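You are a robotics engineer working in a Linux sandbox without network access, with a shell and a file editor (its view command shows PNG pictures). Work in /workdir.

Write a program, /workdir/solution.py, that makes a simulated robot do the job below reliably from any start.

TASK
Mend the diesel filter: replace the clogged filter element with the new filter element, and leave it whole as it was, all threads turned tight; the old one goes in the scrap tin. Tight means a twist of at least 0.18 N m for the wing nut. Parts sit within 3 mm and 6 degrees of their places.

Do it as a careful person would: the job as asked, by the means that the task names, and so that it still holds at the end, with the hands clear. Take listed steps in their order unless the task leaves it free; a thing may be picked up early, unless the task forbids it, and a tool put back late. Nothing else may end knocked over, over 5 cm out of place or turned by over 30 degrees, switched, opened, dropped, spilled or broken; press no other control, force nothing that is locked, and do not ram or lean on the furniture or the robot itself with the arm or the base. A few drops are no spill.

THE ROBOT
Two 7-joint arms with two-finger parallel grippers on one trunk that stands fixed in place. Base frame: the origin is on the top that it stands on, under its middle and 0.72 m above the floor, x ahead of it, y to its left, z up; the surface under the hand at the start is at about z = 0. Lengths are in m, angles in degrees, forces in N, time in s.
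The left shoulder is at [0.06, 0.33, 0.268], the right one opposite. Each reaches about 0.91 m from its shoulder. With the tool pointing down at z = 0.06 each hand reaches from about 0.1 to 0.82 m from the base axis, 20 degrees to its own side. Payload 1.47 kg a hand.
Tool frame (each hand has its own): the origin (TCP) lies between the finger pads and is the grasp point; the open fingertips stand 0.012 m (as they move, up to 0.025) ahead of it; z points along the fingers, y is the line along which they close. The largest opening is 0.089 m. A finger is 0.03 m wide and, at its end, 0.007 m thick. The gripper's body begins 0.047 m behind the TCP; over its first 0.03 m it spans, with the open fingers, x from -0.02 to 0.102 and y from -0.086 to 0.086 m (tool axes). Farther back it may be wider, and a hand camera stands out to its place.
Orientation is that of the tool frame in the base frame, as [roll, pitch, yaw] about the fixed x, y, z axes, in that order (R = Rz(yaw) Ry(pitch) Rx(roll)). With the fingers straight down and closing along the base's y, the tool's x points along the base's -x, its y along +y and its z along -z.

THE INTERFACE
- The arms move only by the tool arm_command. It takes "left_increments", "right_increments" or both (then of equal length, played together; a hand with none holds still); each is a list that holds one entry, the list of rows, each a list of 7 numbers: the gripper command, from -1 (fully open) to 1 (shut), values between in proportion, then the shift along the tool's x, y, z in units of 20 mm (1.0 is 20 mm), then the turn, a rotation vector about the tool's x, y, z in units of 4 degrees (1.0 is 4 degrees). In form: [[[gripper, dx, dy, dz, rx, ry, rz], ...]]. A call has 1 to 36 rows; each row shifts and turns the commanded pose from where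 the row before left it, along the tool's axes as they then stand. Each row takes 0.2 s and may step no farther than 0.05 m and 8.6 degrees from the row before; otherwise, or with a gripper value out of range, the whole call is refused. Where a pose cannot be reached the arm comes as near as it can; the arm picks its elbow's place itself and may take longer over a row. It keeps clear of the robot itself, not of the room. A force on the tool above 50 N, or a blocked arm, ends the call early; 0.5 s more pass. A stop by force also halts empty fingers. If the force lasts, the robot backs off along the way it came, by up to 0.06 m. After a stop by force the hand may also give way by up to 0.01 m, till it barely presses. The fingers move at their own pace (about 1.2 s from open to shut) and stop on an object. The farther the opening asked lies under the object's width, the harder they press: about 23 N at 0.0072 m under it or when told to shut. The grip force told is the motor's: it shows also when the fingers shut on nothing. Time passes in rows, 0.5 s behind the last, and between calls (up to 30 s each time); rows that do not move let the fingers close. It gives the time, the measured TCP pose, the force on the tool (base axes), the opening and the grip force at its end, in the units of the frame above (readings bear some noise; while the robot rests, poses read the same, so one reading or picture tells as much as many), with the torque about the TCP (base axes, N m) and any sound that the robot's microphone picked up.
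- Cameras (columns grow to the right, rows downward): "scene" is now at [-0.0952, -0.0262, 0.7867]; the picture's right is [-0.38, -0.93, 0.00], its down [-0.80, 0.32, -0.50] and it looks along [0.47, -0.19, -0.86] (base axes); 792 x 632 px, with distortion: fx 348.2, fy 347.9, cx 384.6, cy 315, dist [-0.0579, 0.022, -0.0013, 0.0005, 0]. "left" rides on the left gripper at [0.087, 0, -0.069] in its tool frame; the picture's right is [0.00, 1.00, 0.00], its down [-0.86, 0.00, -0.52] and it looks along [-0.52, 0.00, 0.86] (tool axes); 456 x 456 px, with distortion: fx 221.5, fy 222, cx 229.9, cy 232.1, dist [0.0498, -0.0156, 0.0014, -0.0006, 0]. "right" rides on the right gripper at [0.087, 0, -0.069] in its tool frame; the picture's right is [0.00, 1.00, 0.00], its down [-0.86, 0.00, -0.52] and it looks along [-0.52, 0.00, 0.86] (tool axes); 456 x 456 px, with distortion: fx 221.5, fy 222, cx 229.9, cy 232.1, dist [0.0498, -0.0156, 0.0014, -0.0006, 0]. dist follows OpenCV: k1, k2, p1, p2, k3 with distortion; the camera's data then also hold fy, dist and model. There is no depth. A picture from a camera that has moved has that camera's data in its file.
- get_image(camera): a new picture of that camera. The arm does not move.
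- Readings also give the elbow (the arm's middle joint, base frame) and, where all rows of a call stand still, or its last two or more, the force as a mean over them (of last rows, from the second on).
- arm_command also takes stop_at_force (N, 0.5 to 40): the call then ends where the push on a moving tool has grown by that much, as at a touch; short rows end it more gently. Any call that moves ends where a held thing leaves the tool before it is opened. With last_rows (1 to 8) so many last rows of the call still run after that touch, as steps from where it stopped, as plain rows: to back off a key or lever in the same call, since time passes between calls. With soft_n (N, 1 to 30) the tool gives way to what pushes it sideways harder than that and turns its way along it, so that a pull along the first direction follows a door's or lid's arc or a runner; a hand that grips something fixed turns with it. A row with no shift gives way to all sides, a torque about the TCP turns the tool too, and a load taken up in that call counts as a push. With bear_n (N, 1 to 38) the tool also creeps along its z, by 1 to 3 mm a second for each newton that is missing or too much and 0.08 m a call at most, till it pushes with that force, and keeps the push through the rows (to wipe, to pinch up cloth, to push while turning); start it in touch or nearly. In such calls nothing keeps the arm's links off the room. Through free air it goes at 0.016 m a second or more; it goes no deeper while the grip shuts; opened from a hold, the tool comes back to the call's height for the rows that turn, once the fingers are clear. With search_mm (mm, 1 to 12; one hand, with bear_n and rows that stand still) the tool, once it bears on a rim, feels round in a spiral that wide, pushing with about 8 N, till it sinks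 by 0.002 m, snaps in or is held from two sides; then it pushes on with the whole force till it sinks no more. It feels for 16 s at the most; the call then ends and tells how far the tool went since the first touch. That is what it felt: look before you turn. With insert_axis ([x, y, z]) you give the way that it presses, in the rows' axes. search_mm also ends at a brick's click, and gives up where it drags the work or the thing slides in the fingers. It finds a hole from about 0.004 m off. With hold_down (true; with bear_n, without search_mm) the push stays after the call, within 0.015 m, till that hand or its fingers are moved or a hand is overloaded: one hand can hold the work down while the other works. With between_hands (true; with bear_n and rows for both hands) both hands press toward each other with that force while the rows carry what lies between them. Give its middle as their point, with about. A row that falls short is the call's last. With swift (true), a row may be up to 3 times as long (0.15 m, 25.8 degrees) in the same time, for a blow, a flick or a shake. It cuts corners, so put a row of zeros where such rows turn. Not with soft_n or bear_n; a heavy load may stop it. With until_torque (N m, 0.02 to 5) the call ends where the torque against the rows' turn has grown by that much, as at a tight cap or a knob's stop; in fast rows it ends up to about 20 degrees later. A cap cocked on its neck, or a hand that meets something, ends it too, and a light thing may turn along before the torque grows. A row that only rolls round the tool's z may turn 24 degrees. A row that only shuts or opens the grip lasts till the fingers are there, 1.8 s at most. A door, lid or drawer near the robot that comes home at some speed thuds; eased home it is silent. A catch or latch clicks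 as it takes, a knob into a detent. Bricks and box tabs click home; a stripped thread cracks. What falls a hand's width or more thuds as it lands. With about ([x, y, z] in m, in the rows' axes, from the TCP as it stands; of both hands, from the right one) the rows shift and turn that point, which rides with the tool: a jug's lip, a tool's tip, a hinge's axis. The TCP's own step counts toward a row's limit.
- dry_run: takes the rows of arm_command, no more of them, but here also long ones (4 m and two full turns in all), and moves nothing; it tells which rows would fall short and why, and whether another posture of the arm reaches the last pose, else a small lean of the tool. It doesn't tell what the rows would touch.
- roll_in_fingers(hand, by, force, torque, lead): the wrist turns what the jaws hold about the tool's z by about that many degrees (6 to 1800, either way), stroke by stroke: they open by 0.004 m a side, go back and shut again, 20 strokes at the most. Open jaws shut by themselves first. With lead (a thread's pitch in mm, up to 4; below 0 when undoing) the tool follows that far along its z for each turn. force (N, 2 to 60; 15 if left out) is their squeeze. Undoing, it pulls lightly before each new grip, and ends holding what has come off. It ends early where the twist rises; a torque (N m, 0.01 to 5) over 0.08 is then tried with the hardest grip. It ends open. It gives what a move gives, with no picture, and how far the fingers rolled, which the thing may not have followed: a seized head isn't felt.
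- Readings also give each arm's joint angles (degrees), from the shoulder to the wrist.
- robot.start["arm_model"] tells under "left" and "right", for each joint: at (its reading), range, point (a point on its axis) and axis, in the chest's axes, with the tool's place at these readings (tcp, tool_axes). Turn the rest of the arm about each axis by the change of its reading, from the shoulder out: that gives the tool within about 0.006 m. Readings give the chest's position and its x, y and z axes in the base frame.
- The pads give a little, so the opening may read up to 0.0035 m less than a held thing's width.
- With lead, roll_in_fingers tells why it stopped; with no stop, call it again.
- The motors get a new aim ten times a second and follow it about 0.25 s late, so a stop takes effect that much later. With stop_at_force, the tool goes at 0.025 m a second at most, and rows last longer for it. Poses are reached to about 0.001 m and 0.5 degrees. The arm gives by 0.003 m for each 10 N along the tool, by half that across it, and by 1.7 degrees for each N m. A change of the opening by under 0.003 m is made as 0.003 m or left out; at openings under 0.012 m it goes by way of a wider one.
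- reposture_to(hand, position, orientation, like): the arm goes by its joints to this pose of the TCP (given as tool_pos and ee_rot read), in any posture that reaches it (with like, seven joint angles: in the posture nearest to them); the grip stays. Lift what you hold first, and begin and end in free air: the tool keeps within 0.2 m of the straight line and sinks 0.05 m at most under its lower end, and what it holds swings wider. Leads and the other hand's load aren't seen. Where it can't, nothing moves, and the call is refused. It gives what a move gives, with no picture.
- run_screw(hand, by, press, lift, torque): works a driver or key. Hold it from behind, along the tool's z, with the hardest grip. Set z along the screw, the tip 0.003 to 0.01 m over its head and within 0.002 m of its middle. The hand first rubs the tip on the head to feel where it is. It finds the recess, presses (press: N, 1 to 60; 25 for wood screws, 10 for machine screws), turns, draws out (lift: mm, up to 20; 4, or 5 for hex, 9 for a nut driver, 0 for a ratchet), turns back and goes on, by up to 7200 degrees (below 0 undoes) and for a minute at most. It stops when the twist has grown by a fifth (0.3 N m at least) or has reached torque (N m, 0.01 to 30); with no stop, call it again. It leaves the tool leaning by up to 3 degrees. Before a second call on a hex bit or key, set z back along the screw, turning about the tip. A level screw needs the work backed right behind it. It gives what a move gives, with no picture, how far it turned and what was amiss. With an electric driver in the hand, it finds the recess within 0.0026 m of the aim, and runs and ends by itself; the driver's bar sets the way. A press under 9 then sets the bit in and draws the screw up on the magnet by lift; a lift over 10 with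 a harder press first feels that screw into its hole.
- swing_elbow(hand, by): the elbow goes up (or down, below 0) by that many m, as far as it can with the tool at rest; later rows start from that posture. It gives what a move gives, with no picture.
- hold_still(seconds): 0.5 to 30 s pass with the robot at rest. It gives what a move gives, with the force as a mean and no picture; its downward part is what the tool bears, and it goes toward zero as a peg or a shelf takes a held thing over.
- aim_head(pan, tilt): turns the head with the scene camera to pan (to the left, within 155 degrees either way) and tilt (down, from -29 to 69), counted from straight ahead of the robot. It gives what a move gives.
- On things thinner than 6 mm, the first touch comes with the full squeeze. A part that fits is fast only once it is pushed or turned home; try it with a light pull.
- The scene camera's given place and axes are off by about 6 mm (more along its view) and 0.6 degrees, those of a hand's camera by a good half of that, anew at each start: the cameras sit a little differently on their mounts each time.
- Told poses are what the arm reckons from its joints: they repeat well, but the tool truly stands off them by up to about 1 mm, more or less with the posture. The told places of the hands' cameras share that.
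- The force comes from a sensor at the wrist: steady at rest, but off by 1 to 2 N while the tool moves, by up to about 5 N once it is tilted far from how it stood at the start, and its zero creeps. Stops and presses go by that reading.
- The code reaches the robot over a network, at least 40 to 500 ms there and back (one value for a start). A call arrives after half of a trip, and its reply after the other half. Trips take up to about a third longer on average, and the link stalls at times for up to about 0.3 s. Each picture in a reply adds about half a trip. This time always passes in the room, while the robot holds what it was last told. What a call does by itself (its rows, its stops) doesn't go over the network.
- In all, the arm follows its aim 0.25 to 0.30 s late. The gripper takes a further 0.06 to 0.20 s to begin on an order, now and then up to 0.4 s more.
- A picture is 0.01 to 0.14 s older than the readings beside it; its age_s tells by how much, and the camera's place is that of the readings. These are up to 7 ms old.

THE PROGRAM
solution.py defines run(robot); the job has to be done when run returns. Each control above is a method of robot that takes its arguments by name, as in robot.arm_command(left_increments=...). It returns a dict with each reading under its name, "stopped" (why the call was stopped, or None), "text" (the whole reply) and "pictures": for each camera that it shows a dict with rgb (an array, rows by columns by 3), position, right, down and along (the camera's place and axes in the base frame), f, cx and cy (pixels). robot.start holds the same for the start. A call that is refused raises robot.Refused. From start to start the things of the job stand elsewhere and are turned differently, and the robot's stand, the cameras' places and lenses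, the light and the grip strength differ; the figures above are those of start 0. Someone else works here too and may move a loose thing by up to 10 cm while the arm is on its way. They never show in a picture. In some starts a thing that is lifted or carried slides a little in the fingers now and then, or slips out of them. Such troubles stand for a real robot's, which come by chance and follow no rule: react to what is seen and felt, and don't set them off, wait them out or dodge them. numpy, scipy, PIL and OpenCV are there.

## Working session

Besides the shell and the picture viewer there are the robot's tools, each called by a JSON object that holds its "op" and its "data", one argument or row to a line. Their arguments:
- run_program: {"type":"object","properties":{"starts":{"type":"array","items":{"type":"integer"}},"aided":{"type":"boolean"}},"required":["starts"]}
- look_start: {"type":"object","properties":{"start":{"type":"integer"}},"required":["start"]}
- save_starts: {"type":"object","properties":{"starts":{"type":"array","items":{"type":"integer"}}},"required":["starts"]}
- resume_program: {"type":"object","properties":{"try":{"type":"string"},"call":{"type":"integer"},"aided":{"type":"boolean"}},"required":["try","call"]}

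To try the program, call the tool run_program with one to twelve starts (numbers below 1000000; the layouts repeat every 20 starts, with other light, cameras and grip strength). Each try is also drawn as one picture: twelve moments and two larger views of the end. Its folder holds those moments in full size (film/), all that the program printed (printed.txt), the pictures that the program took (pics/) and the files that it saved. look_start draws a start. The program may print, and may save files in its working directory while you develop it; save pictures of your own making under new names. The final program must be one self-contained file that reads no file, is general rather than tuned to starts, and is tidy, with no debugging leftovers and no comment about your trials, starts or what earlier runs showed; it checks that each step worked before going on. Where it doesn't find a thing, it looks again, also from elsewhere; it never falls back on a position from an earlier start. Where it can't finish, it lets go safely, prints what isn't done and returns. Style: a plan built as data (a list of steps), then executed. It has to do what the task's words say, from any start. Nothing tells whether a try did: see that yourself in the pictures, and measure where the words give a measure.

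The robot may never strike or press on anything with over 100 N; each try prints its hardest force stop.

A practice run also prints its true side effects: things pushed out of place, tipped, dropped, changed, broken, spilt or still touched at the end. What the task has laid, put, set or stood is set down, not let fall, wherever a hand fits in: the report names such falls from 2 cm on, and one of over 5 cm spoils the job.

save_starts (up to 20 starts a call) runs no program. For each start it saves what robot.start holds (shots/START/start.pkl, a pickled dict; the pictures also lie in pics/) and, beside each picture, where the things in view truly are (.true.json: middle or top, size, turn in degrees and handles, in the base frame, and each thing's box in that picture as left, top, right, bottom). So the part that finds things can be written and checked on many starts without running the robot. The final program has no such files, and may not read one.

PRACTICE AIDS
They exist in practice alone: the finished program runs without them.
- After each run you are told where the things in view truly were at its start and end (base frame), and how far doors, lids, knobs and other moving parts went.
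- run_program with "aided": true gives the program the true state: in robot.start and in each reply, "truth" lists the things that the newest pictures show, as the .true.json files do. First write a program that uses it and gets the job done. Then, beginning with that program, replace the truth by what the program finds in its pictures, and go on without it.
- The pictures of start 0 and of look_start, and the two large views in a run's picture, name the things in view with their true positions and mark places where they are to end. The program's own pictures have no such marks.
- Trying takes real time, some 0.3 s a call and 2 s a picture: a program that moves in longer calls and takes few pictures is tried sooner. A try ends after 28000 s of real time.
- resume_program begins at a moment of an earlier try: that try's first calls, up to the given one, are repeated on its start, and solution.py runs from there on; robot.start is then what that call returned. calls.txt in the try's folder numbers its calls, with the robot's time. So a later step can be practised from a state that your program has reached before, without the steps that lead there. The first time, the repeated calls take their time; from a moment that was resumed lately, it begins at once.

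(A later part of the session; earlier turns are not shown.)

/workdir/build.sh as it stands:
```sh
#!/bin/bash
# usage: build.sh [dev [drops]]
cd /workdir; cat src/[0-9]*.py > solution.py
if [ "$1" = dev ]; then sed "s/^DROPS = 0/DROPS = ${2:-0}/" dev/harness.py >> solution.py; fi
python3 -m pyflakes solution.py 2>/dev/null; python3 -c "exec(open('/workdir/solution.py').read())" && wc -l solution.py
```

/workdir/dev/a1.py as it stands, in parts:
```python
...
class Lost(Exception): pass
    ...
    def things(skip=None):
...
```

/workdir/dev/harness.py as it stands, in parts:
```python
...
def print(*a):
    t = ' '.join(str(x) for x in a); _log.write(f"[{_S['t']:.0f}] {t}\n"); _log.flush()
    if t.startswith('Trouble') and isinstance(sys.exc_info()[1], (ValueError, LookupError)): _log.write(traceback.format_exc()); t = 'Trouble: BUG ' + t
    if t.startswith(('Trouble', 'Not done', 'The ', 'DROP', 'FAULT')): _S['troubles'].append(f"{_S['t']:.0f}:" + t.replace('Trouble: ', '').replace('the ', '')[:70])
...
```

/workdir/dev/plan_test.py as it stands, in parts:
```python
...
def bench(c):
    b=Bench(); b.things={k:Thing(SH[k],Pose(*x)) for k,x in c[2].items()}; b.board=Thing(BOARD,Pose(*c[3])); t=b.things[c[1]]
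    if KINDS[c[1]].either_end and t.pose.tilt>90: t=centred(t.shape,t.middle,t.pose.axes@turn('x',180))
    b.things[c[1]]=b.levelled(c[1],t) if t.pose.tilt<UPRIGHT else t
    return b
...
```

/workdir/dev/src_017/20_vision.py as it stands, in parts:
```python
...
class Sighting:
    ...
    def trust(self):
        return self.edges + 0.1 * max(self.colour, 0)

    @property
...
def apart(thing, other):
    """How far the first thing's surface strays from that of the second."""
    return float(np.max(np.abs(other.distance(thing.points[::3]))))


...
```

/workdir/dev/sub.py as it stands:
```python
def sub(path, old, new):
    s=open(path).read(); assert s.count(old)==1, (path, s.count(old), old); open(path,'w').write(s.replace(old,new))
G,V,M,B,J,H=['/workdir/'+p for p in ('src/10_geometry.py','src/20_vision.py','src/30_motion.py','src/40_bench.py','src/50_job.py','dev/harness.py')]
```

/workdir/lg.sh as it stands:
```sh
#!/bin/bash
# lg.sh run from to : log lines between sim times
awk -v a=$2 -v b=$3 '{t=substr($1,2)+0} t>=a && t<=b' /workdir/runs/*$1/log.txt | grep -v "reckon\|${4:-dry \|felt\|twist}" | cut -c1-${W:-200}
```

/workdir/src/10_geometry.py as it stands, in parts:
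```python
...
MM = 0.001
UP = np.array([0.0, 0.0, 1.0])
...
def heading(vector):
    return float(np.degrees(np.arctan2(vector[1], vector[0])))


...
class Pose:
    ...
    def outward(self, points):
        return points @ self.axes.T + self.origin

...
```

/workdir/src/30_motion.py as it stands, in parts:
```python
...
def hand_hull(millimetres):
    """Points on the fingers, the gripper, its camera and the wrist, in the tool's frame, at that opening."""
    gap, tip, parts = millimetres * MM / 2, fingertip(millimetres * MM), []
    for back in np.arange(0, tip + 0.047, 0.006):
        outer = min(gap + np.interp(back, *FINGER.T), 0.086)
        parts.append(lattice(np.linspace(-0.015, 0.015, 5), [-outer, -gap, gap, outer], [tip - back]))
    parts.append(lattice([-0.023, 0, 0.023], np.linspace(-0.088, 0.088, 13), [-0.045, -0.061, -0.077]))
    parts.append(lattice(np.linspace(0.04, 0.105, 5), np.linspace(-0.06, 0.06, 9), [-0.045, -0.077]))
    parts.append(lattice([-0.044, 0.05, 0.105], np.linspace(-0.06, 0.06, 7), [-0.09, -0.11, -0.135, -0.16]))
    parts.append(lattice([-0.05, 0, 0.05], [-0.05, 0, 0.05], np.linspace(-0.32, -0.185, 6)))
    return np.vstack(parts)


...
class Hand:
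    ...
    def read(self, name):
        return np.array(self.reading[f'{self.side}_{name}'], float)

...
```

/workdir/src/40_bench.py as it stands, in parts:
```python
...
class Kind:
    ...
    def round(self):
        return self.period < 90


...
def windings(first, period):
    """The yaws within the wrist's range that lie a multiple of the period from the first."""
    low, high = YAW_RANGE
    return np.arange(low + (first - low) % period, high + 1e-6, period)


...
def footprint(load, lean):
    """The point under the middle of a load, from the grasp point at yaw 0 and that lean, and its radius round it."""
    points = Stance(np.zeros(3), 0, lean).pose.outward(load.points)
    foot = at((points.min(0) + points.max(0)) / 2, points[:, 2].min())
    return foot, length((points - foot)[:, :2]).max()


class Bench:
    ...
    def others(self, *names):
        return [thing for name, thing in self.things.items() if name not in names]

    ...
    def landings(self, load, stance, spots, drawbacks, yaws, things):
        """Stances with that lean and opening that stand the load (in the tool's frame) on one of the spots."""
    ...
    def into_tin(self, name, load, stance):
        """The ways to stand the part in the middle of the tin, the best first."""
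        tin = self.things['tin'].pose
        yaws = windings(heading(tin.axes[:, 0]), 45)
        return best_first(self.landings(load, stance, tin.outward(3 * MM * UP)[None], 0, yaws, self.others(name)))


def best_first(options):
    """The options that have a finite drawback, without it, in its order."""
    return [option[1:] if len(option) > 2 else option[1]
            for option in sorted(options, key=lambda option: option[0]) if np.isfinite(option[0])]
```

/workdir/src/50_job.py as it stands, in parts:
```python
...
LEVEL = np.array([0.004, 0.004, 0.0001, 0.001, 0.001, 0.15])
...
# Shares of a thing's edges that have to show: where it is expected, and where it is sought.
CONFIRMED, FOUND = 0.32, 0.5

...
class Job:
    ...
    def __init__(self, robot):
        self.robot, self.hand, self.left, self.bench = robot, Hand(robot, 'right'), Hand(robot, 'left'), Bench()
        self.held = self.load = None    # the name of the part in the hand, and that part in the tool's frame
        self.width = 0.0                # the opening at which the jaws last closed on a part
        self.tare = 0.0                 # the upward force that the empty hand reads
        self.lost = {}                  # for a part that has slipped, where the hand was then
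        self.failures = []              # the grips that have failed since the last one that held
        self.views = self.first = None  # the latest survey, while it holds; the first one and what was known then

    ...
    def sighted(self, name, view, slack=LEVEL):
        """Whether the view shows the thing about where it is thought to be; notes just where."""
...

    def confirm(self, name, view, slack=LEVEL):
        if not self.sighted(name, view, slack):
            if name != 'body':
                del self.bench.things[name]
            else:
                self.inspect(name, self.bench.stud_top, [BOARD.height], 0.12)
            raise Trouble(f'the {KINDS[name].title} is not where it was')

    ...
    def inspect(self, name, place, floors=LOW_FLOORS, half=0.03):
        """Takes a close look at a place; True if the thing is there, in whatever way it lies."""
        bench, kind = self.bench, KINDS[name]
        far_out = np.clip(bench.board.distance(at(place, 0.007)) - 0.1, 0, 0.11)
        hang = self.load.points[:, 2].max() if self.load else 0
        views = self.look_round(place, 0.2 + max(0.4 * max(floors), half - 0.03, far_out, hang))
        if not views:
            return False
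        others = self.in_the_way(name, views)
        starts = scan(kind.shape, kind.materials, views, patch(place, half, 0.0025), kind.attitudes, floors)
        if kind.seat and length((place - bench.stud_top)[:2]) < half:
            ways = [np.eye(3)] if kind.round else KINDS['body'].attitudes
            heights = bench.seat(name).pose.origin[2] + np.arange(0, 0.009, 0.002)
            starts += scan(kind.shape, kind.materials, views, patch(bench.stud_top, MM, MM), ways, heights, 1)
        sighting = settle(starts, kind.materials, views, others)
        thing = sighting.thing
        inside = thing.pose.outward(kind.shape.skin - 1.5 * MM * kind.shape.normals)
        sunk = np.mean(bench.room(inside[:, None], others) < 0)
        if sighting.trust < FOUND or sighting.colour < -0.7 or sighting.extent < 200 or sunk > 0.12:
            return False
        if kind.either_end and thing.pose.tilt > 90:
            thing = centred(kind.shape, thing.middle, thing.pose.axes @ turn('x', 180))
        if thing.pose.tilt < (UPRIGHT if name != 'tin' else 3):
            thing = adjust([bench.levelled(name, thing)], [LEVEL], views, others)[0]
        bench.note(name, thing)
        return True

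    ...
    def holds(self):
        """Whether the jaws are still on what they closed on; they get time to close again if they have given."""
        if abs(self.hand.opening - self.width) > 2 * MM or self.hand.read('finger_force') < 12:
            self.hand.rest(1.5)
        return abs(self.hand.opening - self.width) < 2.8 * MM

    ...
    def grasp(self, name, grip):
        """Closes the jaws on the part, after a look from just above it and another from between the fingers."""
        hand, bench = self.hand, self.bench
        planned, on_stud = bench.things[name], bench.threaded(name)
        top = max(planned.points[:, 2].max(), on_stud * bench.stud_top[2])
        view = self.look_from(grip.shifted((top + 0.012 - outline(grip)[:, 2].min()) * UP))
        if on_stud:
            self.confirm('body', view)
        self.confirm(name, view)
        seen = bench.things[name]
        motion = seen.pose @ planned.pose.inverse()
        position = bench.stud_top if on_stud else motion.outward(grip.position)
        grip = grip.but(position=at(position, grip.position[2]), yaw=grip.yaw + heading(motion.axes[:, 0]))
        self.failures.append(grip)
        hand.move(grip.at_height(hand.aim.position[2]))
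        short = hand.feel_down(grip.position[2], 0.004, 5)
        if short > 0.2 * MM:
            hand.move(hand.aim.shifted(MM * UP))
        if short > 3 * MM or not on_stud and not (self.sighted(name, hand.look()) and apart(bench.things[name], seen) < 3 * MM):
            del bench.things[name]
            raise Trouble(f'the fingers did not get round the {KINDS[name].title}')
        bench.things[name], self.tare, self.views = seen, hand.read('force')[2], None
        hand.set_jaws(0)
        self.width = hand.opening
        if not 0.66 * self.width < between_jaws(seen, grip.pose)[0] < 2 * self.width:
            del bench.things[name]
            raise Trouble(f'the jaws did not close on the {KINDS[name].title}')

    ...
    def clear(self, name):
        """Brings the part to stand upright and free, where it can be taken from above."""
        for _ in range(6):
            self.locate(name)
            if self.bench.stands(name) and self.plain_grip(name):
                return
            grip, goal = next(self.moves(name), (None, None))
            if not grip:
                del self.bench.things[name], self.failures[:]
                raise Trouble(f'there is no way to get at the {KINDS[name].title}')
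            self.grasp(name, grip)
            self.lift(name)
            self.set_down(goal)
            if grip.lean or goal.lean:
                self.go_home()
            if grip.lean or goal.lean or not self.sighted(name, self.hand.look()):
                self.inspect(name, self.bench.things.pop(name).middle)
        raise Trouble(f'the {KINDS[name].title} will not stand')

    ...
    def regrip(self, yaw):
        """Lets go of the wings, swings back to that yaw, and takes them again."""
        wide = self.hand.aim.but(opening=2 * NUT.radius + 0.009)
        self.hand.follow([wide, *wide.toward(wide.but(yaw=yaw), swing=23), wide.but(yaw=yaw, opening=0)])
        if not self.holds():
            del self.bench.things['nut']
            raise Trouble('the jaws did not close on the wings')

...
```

View /tmp/a.png

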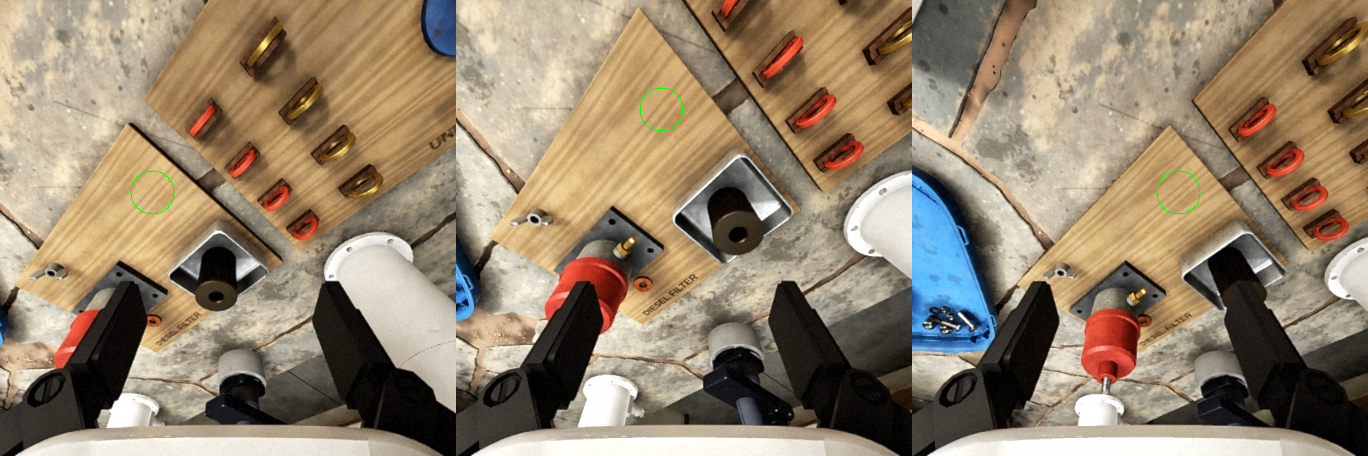

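```bash
cd /workdir && W=200 ./lg.sh 022_start149 330 346 zzz | tail -8; grep -n "^\[33[0-9]\]\|^\[34[0-5]\]" runs/022_start149/log.txt | grep reckon | cut -c1-170; grep "^\[66[0-9]\]\|^\[67[0-9]\]" runs/022_start137/log.txt | cut -c1-200; cat > /tmp/q.py <<'E'
import re,glob,collections,numpy as np
R=collections.defaultdict(list)
for f in glob.glob('/workdir/runs/01[5-9]*/log.txt')+glob.glob('/workdir/runs/02*/log.txt'):
    for l in open(f):
        m=re.search(r'(inspect|sighted) p(\d+) (True|False).*?(nut|washer|cover|plate|old|new|tin|body) e=(\S+) c=(\S+) x=(\S+) .*true d=\((\S+) (\S+) (\S+)\)',l)
        if m:
            d=np.linalg.norm([float(m[i]) for i in (8,9,10)])
            R[m[1],m[4],d<6].append((float(m[5]),float(m[6]),float(m[7]),m[3],f.split('/')[-2][:3]+f.split('/')[-2][9:]+'p'+m[2],d))
for k in sorted(R):
    a=np.array([r[:3] for r in R[k]])
    if k[2]: print(k[:2],len(a),'e',np.percentile(a[:,0],[0,2,50]).round(2),'c',np.percentile(a[:,1],[0,2,10,50]).round(2), 'rejected',[(r[0],r[1]) for r in R[k] if r[3]=='False'])
    else: print('    WRONG',k[:2],[(r[0],r[1],int(r[2]),r[3][0],int(r[5])) for r in R[k] if r[0]>.28])
E
python3 /tmp/q.py
```

```text
[330]    ->  [  63.8  -12.5    0.5  113.9  -19.3   71.5 -108.1]
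[332]   sighted p30 True washer e=0.83 c=0.92 x=307 at (333.7 42.3 136.3) tilt 55 | true d=(0.7 1.3 -0.7) tilt 52
[337]     felt -0.0 (0.5 0.1 -0.2) [-0.09 -0.01 -0.1 ] [ 0.2 -0.2 -0.2]
[337]   sighted p31 True washer e=0.73 c=0.93 x=328 at (334.5 42.1 136.2) tilt 55 | true d=(1.5 1.1 -0.8) tilt 52
[340] Trouble: the right arm did not get there: out of reach
[345]   #187 heard: thud [0.3168, 0.0486, 0.1681] [0.5, -0.1, -0.2] w 0.042
121:[332]     reckon (-0.2 0.2 0.6) [-0.09  0.   -0.02] (316.1 42.7 189.3) y-3 l-20 w42 [ 61  -5   1 133 -25  46 -98]
[666]     reckon (0.2 0.4 0.1) [-0.2   0.    0.11] (289.4 -33.7 243.1) y-0 l0 w0 [  57  -18   -4  133   -1   65 -126]
[668]     reckon (-0.1 0.9 -0.1) [-0.2   0.    0.21] (289.4 -33.7 173.3) y-0 l0 w0 [  56  -14   -4  141   -1   53 -126]
[668] FAULT tin
[668]   sighted p58 True tin e=0.33 c=-0.90 x=418 at (346.0 6.2 32.7) tilt 0 | true d=(56.0 40.2 -0.3) tilt 0
[668]  set_down old (345.5 6.1 93.3) y-0 l0 w64
[670]     reckon (-0.6 -0.1 0.2) [-0.19 -0.    0.19] (289.4 -33.5 243.1) y-0 l0 w0 [  56  -18   -3  133   -1   65 -126]
[671]     reckon (0.7 0.2 0.1) [-0.2   0.    0.21] (345.5 6.1 243.1) y-0 l0 w0 [  55   -5   -5  120    0   65 -129]
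[675] Trouble: the right arm did not get there: out of reach
    WRONG ('inspect', 'cover') [(0.3, -0.87, 2181, 'F', 1362), (0.3, -0.87, 2181, 'F', 1362), (0.43, -0.58, 1281, 'F', 1468), (0.43, -0.58, 1281, 'F', 1468), (0.31, -0.9, 2560, 'F', 1365), (0.31, -0.9, 2560, 'F', 1365), (0.31, -0.9, 2560, 'F', 1365), (0.33, -0.74, 2276, 'F', 1130), (0.35, -0.86, 2590, 'F', 1352), (0.35, -0.86, 2590, 'F', 1352), (0.35, -0.86, 2590, 'F', 1352), (0.31, -0.82, 2123, 'F', 1135), (0.31, -0.82, 2123, 'F', 1135), (0.31, -0.82, 2123, 'F', 1135), (0.35, -0.88, 2056, 'F', 1106), (0.31, -0.88, 2534, 'F', 1364), (0.31, -0.88, 2534, 'F', 1364), (0.31, -0.88, 2534, 'F', 1364), (0.31, -0.91, 2190, 'F', 1151), (0.31, -0.91, 2190, 'F', 1151), (0.33, -0.88, 1783, 'F', 1092), (0.33, -0.88, 1783, 'F', 1092), (0.31, -0.87, 2555, 'F', 1364), (0.31, -0.87, 2555, 'F', 1364), (0.31, -0.87, 2555, 'F', 1364), (0.29, -0.76, 2117, 'F', 1128), (0.29, -0.86, 2213, 'F', 1362), (0.29, -0.86, 2213, 'F', 1362), (0.29, -0.86, 2213, 'F', 1362), (0.33, -0.84, 1911, 'F', 1095), (0.33, -0.84, 1911, 'F', 1095), (0.33, -0.84, 1911, 'F', 1095), (0.34, -0.82, 1819, 'F', 1087), (0.32, -0.9, 1967, 'F', 132), (0.3, -1.18, 2049, 'F', 318), (0.31, -0.46, 1857, 'F', 63)]
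('inspect', 'cover') 35 e [0.53 0.54 0.66] c [0.26 0.29 0.39 0.73] rejected []
    WRONG ('inspect', 'new') [(0.75, -0.28, 1434, 'F', 210), (0.39, 0.1, 1038, 'F', 44), (0.49, 0.14, 508, 'F', 247), (0.32, -0.76, 1297, 'F', 200), (0.75, -0.27, 1464, 'F', 210), (0.38, 0.12, 1051, 'F', 43), (0.74, -0.3, 1388, 'F', 210), (0.32, -0.77, 1321, 'F', 200), (0.74, -0.28, 1473, 'F', 210), (0.39, 0.12, 1038, 'F', 44), (0.43, 0.17, 1092, 'F', 213), (0.31, -0.81, 1293, 'F', 199), (0.74, -0.27, 1461, 'F', 210), (0.39, 0.1, 1060, 'F', 43), (0.49, 0.14, 539, 'F', 247), (0.32, -0.77, 1281, 'F', 199), (0.74, -0.27, 1458, 'F', 210), (0.37, 0.12, 1038, 'F', 44), (0.49, 0.15, 525, 'F', 247), (0.74, -0.28, 1471, 'F', 210), (0.38, 0.11, 1029, 'F', 44), (0.41, 0.17, 1066, 'F', 213), (0.82, -0.27, 1406, 'F', 96), (0.45, -0.04, 1198, 'F', 204), (0.81, -0.38, 1386, 'F', 210), (0.42, 0.01, 1043, 'F', 43), (0.83, -0.29, 1290, 'F', 210), (0.39, -0.0, 1084, 'F', 76), (0.37, -0.67, 980, 'F', 403), (0.36, -0.65, 1084, 'F', 401), (0.36, -0.69, 1035, 'F', 411), (0.43, 0.05, 1147, 'F', 41), (0.82, -0.38, 1490, 'F', 210), (0.82, -0.28, 1360, 'F', 210), (0.37, -0.3, 1169, 'F', 74), (0.35, -0.84, 1067, 'F', 397), (0.37, -0.53, 1002, 'F', 403), (0.35, -0.67, 982, 'F', 412), (0.8, -0.36, 1389, 'F', 210), (0.43, 0.02, 1085, 'F', 43), (0.82, -0.3, 1271, 'F', 210), (0.34, 0.31, 1272, 'F', 49), (0.37, -0.69, 1064, 'F', 413), (0.38, -0.66, 952, 'F', 402), (0.81, -0.39, 1386, 'F', 210), (0.42, 0.04, 1074, 'F', 43), (0.83, -0.28, 1241, 'F', 210), (0.31, 0.05, 1348, 'F', 67), (0.38, -0.64, 987, 'F', 402), (0.37, -0.68, 982, 'F', 411), (0.81, -0.36, 1387, 'F', 210), (0.42, 0.01, 1047, 'F', 43), (0.82, -0.29, 1255, 'F', 210), (0.33, 0.36, 1289, 'F', 37), (0.81, -0.38, 1386, 'F', 210), (0.42, 0.02, 1059, 'F', 43), (0.83, -0.29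, 1276, 'F', 210), (0.48, 0.55, 978, 'F', 52), (0.35, -0.67, 999, 'F', 412), (0.36, -0.64, 965, 'F', 402), (0.43, -0.06, 1061, 'F', 241), (0.79, -0.36, 1333, 'F', 255), (0.55, 0.16, 521, 'T', 278), (0.55, 0.17, 540, 'T', 278), (0.43, -0.07, 1063, 'F', 241), (0.47, 0.07, 873, 'F', 272), (0.79, -0.36, 1341, 'F', 255), (0.38, -0.09, 1517, 'F', 533), (0.34, -0.21, 1529, 'F', 479), (0.36, 0.01, 1490, 'F', 535), (0.36, -0.2, 1497, 'F', 533), (0.34, -0.88, 1140, 'F', 136), (0.42, 0.14, 756, 'F', 126), (0.37, -0.83, 1085, 'F', 240)]
('inspect', 'new') 71 e [0.55 0.56 0.77] c [-0.22 -0.2  -0.02  0.34] rejected []
    WRONG ('inspect', 'nut') [(0.56, 0.15, 79, 'F', 134), (0.29, -0.34, 541, 'F', 193), (0.3, -0.35, 557, 'F', 193), (0.41, -0.34, 339, 'F', 193), (0.4, -0.34, 371, 'F', 192), (0.82, 0.0, 41, 'F', 108), (0.48, -0.29, 87, 'F', 173), (0.4, -0.3, 244, 'F', 178), (0.33, -0.3, 344, 'F', 179), (0.32, 0.2, 306, 'F', 93), (0.32, -0.3, 772, 'F', 140), (0.31, -0.78, 731, 'F', 313), (0.67, 0.0, 88, 'F', 149), (0.3, -0.3, 886, 'F', 141), (0.48, -0.29, 143, 'F', 149), (0.34, -0.9, 645, 'F', 311), (0.29, -0.3, 958, 'F', 145), (0.32, -0.83, 611, 'F', 309), (0.76, 0.0, 102, 'F', 149), (0.33, -0.0, 481, 'F', 252), (0.45, -0.3, 194, 'F', 153), (0.32, -0.9, 565, 'F', 294), (0.44, 0.0, 143, 'F', 154), (0.3, -0.3, 988, 'F', 145), (0.31, -0.82, 694, 'F', 308), (0.76, 0.0, 99, 'F', 150), (0.7, -0.26, 86, 'F', 109), (0.29, 0.38, 426, 'F', 269), (0.65, 0.0, 46, 'F', 55), (0.65, 0.0, 46, 'F', 55), (0.65, 0.0, 46, 'F', 55), (0.65, 0.0, 46, 'F', 55), (0.65, 0.0, 46, 'F', 55), (0.65, 0.0, 46, 'F', 55), (0.65, 0.0, 46, 'F', 55), (0.53, -0.29, 66, 'F', 120)]
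('inspect', 'nut') 35 e [0.62 0.63 0.65] c [-0.65 -0.62 -0.6  -0.09] rejected []
    WRONG ('inspect', 'old') [(0.72, 0.58, 394, 'F', 200), (0.72, 0.58, 394, 'F', 200), (0.43, 0.2, 1252, 'F', 109), (0.32, -0.16, 1224, 'F', 239), (0.34, -0.31, 648, 'F', 249), (0.31, -0.12, 1184, 'F', 303), (0.31, 0.04, 1129, 'F', 337), (0.36, -0.12, 894, 'F', 302), (0.36, -0.12, 894, 'F', 302), (0.34, -0.09, 1497, 'F', 453), (0.74, 0.21, 3099, 'F', 278), (0.43, 0.19, 1242, 'F', 109), (0.31, -0.11, 1249, 'F', 261), (0.29, -0.33, 671, 'F', 249), (0.31, -0.03, 1089, 'F', 308), (0.3, 0.07, 1118, 'F', 337), (0.31, -0.07, 1452, 'F', 451), (0.31, -0.07, 1452, 'F', 451), (0.73, 0.24, 3032, 'F', 278), (0.42, 0.18, 1354, 'F', 110), (0.31, -0.06, 1229, 'F', 246), (0.44, -0.24, 449, 'F', 248), (0.31, 0.0, 1103, 'F', 308), (0.31, 0.06, 1112, 'F', 337), (0.29, 0.11, 1149, 'F', 333), (0.32, -0.1, 1474, 'F', 453), (0.32, -0.1, 1474, 'F', 453), (0.73, 0.16, 3037, 'F', 278), (0.45, 0.07, 1104, 'F', 113), (0.34, -0.33, 659, 'F', 253), (0.31, 0.01, 1097, 'F', 308), (0.3, 0.05, 1128, 'F', 337), (0.36, -0.16, 907, 'F', 302), (0.32, -0.09, 1453, 'F', 452), (0.32, -0.09, 1453, 'F', 452), (0.74, 0.16, 3038, 'F', 279), (0.45, 0.05, 1110, 'F', 113), (0.33, -0.11, 1236, 'F', 247), (0.42, -0.21, 494, 'F', 251), (0.29, 0.09, 1156, 'F', 331), (0.31, -0.01, 1099, 'F', 308), (0.3, 0.07, 1120, 'F', 337), (0.32, -0.09, 1478, 'F', 452), (0.32, -0.09, 1478, 'F', 452), (0.74, 0.16, 3033, 'F', 278), (0.43, 0.13, 1181, 'F', 110), (0.31, -0.15, 1248, 'F', 260), (0.48, -0.24, 442, 'F', 245), (0.3, 0.04, 1111, 'F', 337), (0.3, -0.01, 1090, 'F', 308), (0.34, -0.06, 888, 'F', 303), (0.34, -0.06, 888, 'F', 303), (0.33, -0.09, 1465, 'F', 452), (0.42, -0.37, 950, 'F', 108), (0.29, 0.36, 1527, 'F', 14)]
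('inspect', 'old') 82 e [0.5  0.53 0.78] c [0.44 0.46 0.61 0.72] rejected []
('inspect', 'plate') 15 e [0.74 0.75 0.79] c [0.31 0.32 0.37 0.71] rejected []
    WRONG ('inspect', 'tin') [(0.46, 0.29, 3064, 'F', 12), (0.44, 0.1, 3081, 'F', 9), (0.37, -0.5, 3034, 'F', 18)]
('inspect', 'tin') 105 e [0.4  0.65 0.74] c [-0.51 -0.23  0.01  0.19] rejected [(0.4, 0.3), (0.43, 0.17)]
    WRONG ('inspect', 'washer') [(0.93, 0.21, 6, 'F', 115), (0.56, 0.03, 379, 'T', 246), (0.48, -0.14, 399, 'F', 269), (0.35, -0.03, 580, 'F', 129), (0.5, 0.15, 399, 'T', 278), (0.46, -0.52, 342, 'F', 253), (0.49, -0.07, 540, 'F', 165), (0.41, -0.12, 356, 'F', 221), (0.32, 0.14, 534, 'F', 162), (0.93, 0.0, 136, 'F', 137)]
('inspect', 'washer') 16 e [0.66 0.68 0.82] c [0.16 0.24 0.54 0.71] rejected []
('sighted', 'body') 501 e [0.61 0.64 0.74] c [-0.47 -0.41 -0.35 -0.25] rejected []
    WRONG ('sighted', 'cover') []
('sighted', 'cover') 193 e [0.41 0.53 0.66] c [0.06 0.19 0.34 0.54] rejected []
    WRONG ('sighted', 'new') []
('sighted', 'new') 153 e [0.45 0.48 0.69] c [-0.65 -0.44 -0.11  0.35] rejected []
    WRONG ('sighted', 'nut') []
('sighted', 'nut') 309 e [0.54 0.6  0.67] c [-0.68 -0.55 -0.53 -0.28] rejected []
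('sighted', 'old') 69 e [0.31 0.44 0.67] c [0.34 0.38 0.48 0.57] rejected [(0.31, 0.81)]
    WRONG ('sighted', 'plate') []
('sighted', 'plate') 164 e [0.57 0.64 0.77] c [-0.07  0.    0.17  0.52] rejected []
    WRONG ('sighted', 'tin') [(0.33, -0.9, 418, 'T', 68)]
('sighted', 'tin') 33 e [0.47 0.48 0.65] c [-0.36 -0.23 -0.02  0.23] rejected []
    WRONG ('sighted', 'washer') [(0.29, -0.65, 256, 'F', 274)]
('sighted', 'washer') 171 e [0.5  0.54 0.76] c [-0.18 -0.08  0.1   0.49] rejected []
```

```bash
cd /workdir && cat > /tmp/q.py <<'E'
import re,glob,collections,numpy as np
R=collections.defaultdict(list)
for f in glob.glob('/workdir/runs/01[5-9]*/log.txt')+glob.glob('/workdir/runs/02*/log.txt'):
    for l in open(f):
        m=re.search(r'(inspect) p(\d+) (True|False).*?(nut|washer|cover|plate|old|new|tin|body) e=(\S+) c=(\S+) x=(\S+) .*true d=\((\S+) (\S+) (\S+)\)',l)
        if m:
            d=np.linalg.norm([float(m[i]) for i in (8,9,10)]); e,c,x=[float(m[i]) for i in (5,6,7)]
            if x>200: R[m[4],d<6].append((round(e+.1*max(c,0)-4/np.sqrt(x),2),e,c,int(x),f.split('/')[-2][:3]+'_'+f.split('/')[-2][9:]+'p'+m[2]))
for k in sorted(R): print(k,[tuple(map(lambda v: float(v) if not isinstance(v,str) else v,r)) for r in (sorted(R[k])[:3] if k[1] else sorted(r for r in R[k] if r[1]<.7)[-3:])])
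E
python3 /tmp/q.py
```

```text
('cover', np.False_) [(0.27, 0.35, -0.86, 2590.0, '017_150p57'), (0.32, 0.43, -0.58, 1281.0, '017_150p40'), (0.32, 0.43, -0.58, 1281.0, '017_150p40')]
('cover', np.True_) [(0.48, 0.53, 0.37, 1982.0, '022_122p40'), (0.51, 0.55, 0.38, 2934.0, '022_122p45'), (0.52, 0.56, 0.41, 2589.0, '016_126p54')]
('new', np.False_) [(0.39, 0.55, 0.16, 521.0, '016_122p47'), (0.39, 0.55, 0.17, 540.0, '016_122p54'), (0.41, 0.48, 0.55, 978.0, '016_137p176')]
('new', np.True_) [(0.49, 0.55, 0.5, 1234.0, '016_126p16'), (0.5, 0.56, 0.55, 1211.0, '017_146p16'), (0.51, 0.57, 0.52, 1227.0, '016_123p23')]
('nut', np.False_) [(0.18, 0.34, -0.9, 645.0, '017_137p57'), (0.19, 0.4, -0.34, 371.0, '017_120p64'), (0.19, 0.41, -0.34, 339.0, '017_120p54')]
('nut', np.True_) [(0.47, 0.62, -0.12, 749.0, '016_122p118'), (0.48, 0.63, -0.65, 751.0, '017_137p48'), (0.48, 0.63, -0.61, 736.0, '017_137p90')]
('old', np.False_) [(0.34, 0.43, 0.19, 1242.0, '016_124p80'), (0.34, 0.43, 0.2, 1252.0, '016_124p51'), (0.34, 0.45, 0.07, 1104.0, '016_124p138')]
('old', np.True_) [(0.44, 0.5, 0.69, 1036.0, '016_139p59'), (0.47, 0.52, 0.73, 1030.0, '016_139p91'), (0.48, 0.56, 0.55, 849.0, '017_146p53')]
('plate', np.True_) [(0.66, 0.74, 0.51, 926.0, '017_158p56'), (0.67, 0.77, 0.34, 895.0, '016_139p71'), (0.7, 0.79, 0.42, 899.0, '022_122p82')]
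('tin', np.False_) [(0.3, 0.37, -0.5, 3034.0, '022_137p64'), (0.38, 0.44, 0.1, 3081.0, '022_145p27'), (0.42, 0.46, 0.29, 3064.0, '015_105p27')]
('tin', np.True_) [(0.36, 0.4, 0.3, 3118.0, '016_121p44'), (0.38, 0.43, 0.17, 3092.0, '017_145p29'), (0.58, 0.65, -0.17, 3012.0, '022_137p70')]
('washer', np.False_) [(0.31, 0.5, 0.15, 399.0, '022_120p110'), (0.32, 0.49, -0.07, 540.0, '022_120p121'), (0.36, 0.56, 0.03, 379.0, '022_120p78')]
('washer', np.True_) [(0.58, 0.71, 0.16, 724.0, '017_150p22'), (0.59, 0.66, 0.87, 644.0, '022_149p29'), (0.67, 0.77, 0.64, 604.0, '015_113p29')]
```

```bash
cd /workdir && cat > /tmp/e.py <<'E'
exec(open('/workdir/dev/sub.py').read())
sub(M,"[-0.09, -0.11, -0.135, -0.16]","[-0.078, -0.105, -0.135, -0.16]")
sub(J,'''CONFIRMED, FOUND = 0.32, 0.5''','''CONFIRMED, FOUND = 0.37, 0.425''')
sub(J,'''        if sighting.trust < FOUND or sighting.colour < -0.7 or sighting.extent < 200 or sunk > 0.12:''','''        if sighting.trust - sighting.luck < FOUND or sighting.extent < 200 or sunk > 0.12:''')
sub(V,'''        return self.edges + 0.1 * max(self.colour, 0)
''','''        return self.edges + 0.1 * max(self.colour, 0) if self.colour > -0.75 else 0.0

    @property
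    def luck(self):
        """The share of edges that a search may come upon by chance; it is larger for a small thing."""
        return 4 / np.sqrt(self.extent)
''')
sub(B,'''        yaws = windings(heading(tin.axes[:, 0]), 45)
        return best_first(self.landings(load, stance, tin.outward(3 * MM * UP)[None], 0, yaws, self.others(name)))''','''        spot = tin.outward(3 * MM * UP) + footprint(load, stance.lean)[1] * np.sin(np.radians(tin.tilt)) * UP
        return best_first(self.landings(load, stance, spot[None], 0, windings(heading(tin.axes[:, 0]), 45), self.others(name)))''')
sub(J,'''    def confirm(self, name, view, slack=LEVEL):
        if not self.sighted(name, view, slack):
            if name != 'body':
                del self.bench.things[name]
''','''    def forget(self, name):
        """Notes that the thing has to be sought anew."""
        self.lost[name] = self.bench.things.pop(name).middle

    def confirm(self, name, view, slack=LEVEL):
        if not self.sighted(name, view, slack):
            if name != 'body':
                self.forget(name)
''')
sub(J,"# for a part that has slipped, where the hand was then","# for a thing that has to be sought, where it was last")
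sub(J,'''apart(bench.things[name], seen) < 3 * MM):
            del bench.things[name]
''','''apart(bench.things[name], seen) < 5 * MM):
            self.forget(name)
''')
sub(J,'''< 2 * self.width:
            del bench.things[name]
''','''< 2 * self.width:
            self.forget(name)
''')
sub(J,'''                del self.bench.things[name], self.failures[:]
''','''                self.forget(name)
                self.failures.clear()
''')
sub(J,'''        if not self.holds():
            del self.bench.things['nut']
''','''        if not self.holds():
            self.forget('nut')
''')
E
python3 /tmp/e.py; grep -n "things.pop\|del " src/50_job.py
```

```text
173:        self.lost[name] = self.bench.things.pop(name).middle
302:        thing = self.bench.things.pop(name)
362:                self.inspect(name, self.bench.things.pop(name).middle)
424:        del self.bench.things['nut']
456:            self.inspect('tin', bench.things.pop('tin').middle)
474:        if not (self.inspect(name, bench.things.pop(name).middle) and bench.in_tin(bench.things[name])):
535:        if not (self.inspect('old', bench.things.pop('old', bench.things['tin']).middle) and bench.in_tin(bench.things['old'])):
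559:            self.inspect(name, self.bench.things.pop(name).middle)
```

```bash
cd /workdir && ./build.sh dev
```

```text
1800 solution.py
```

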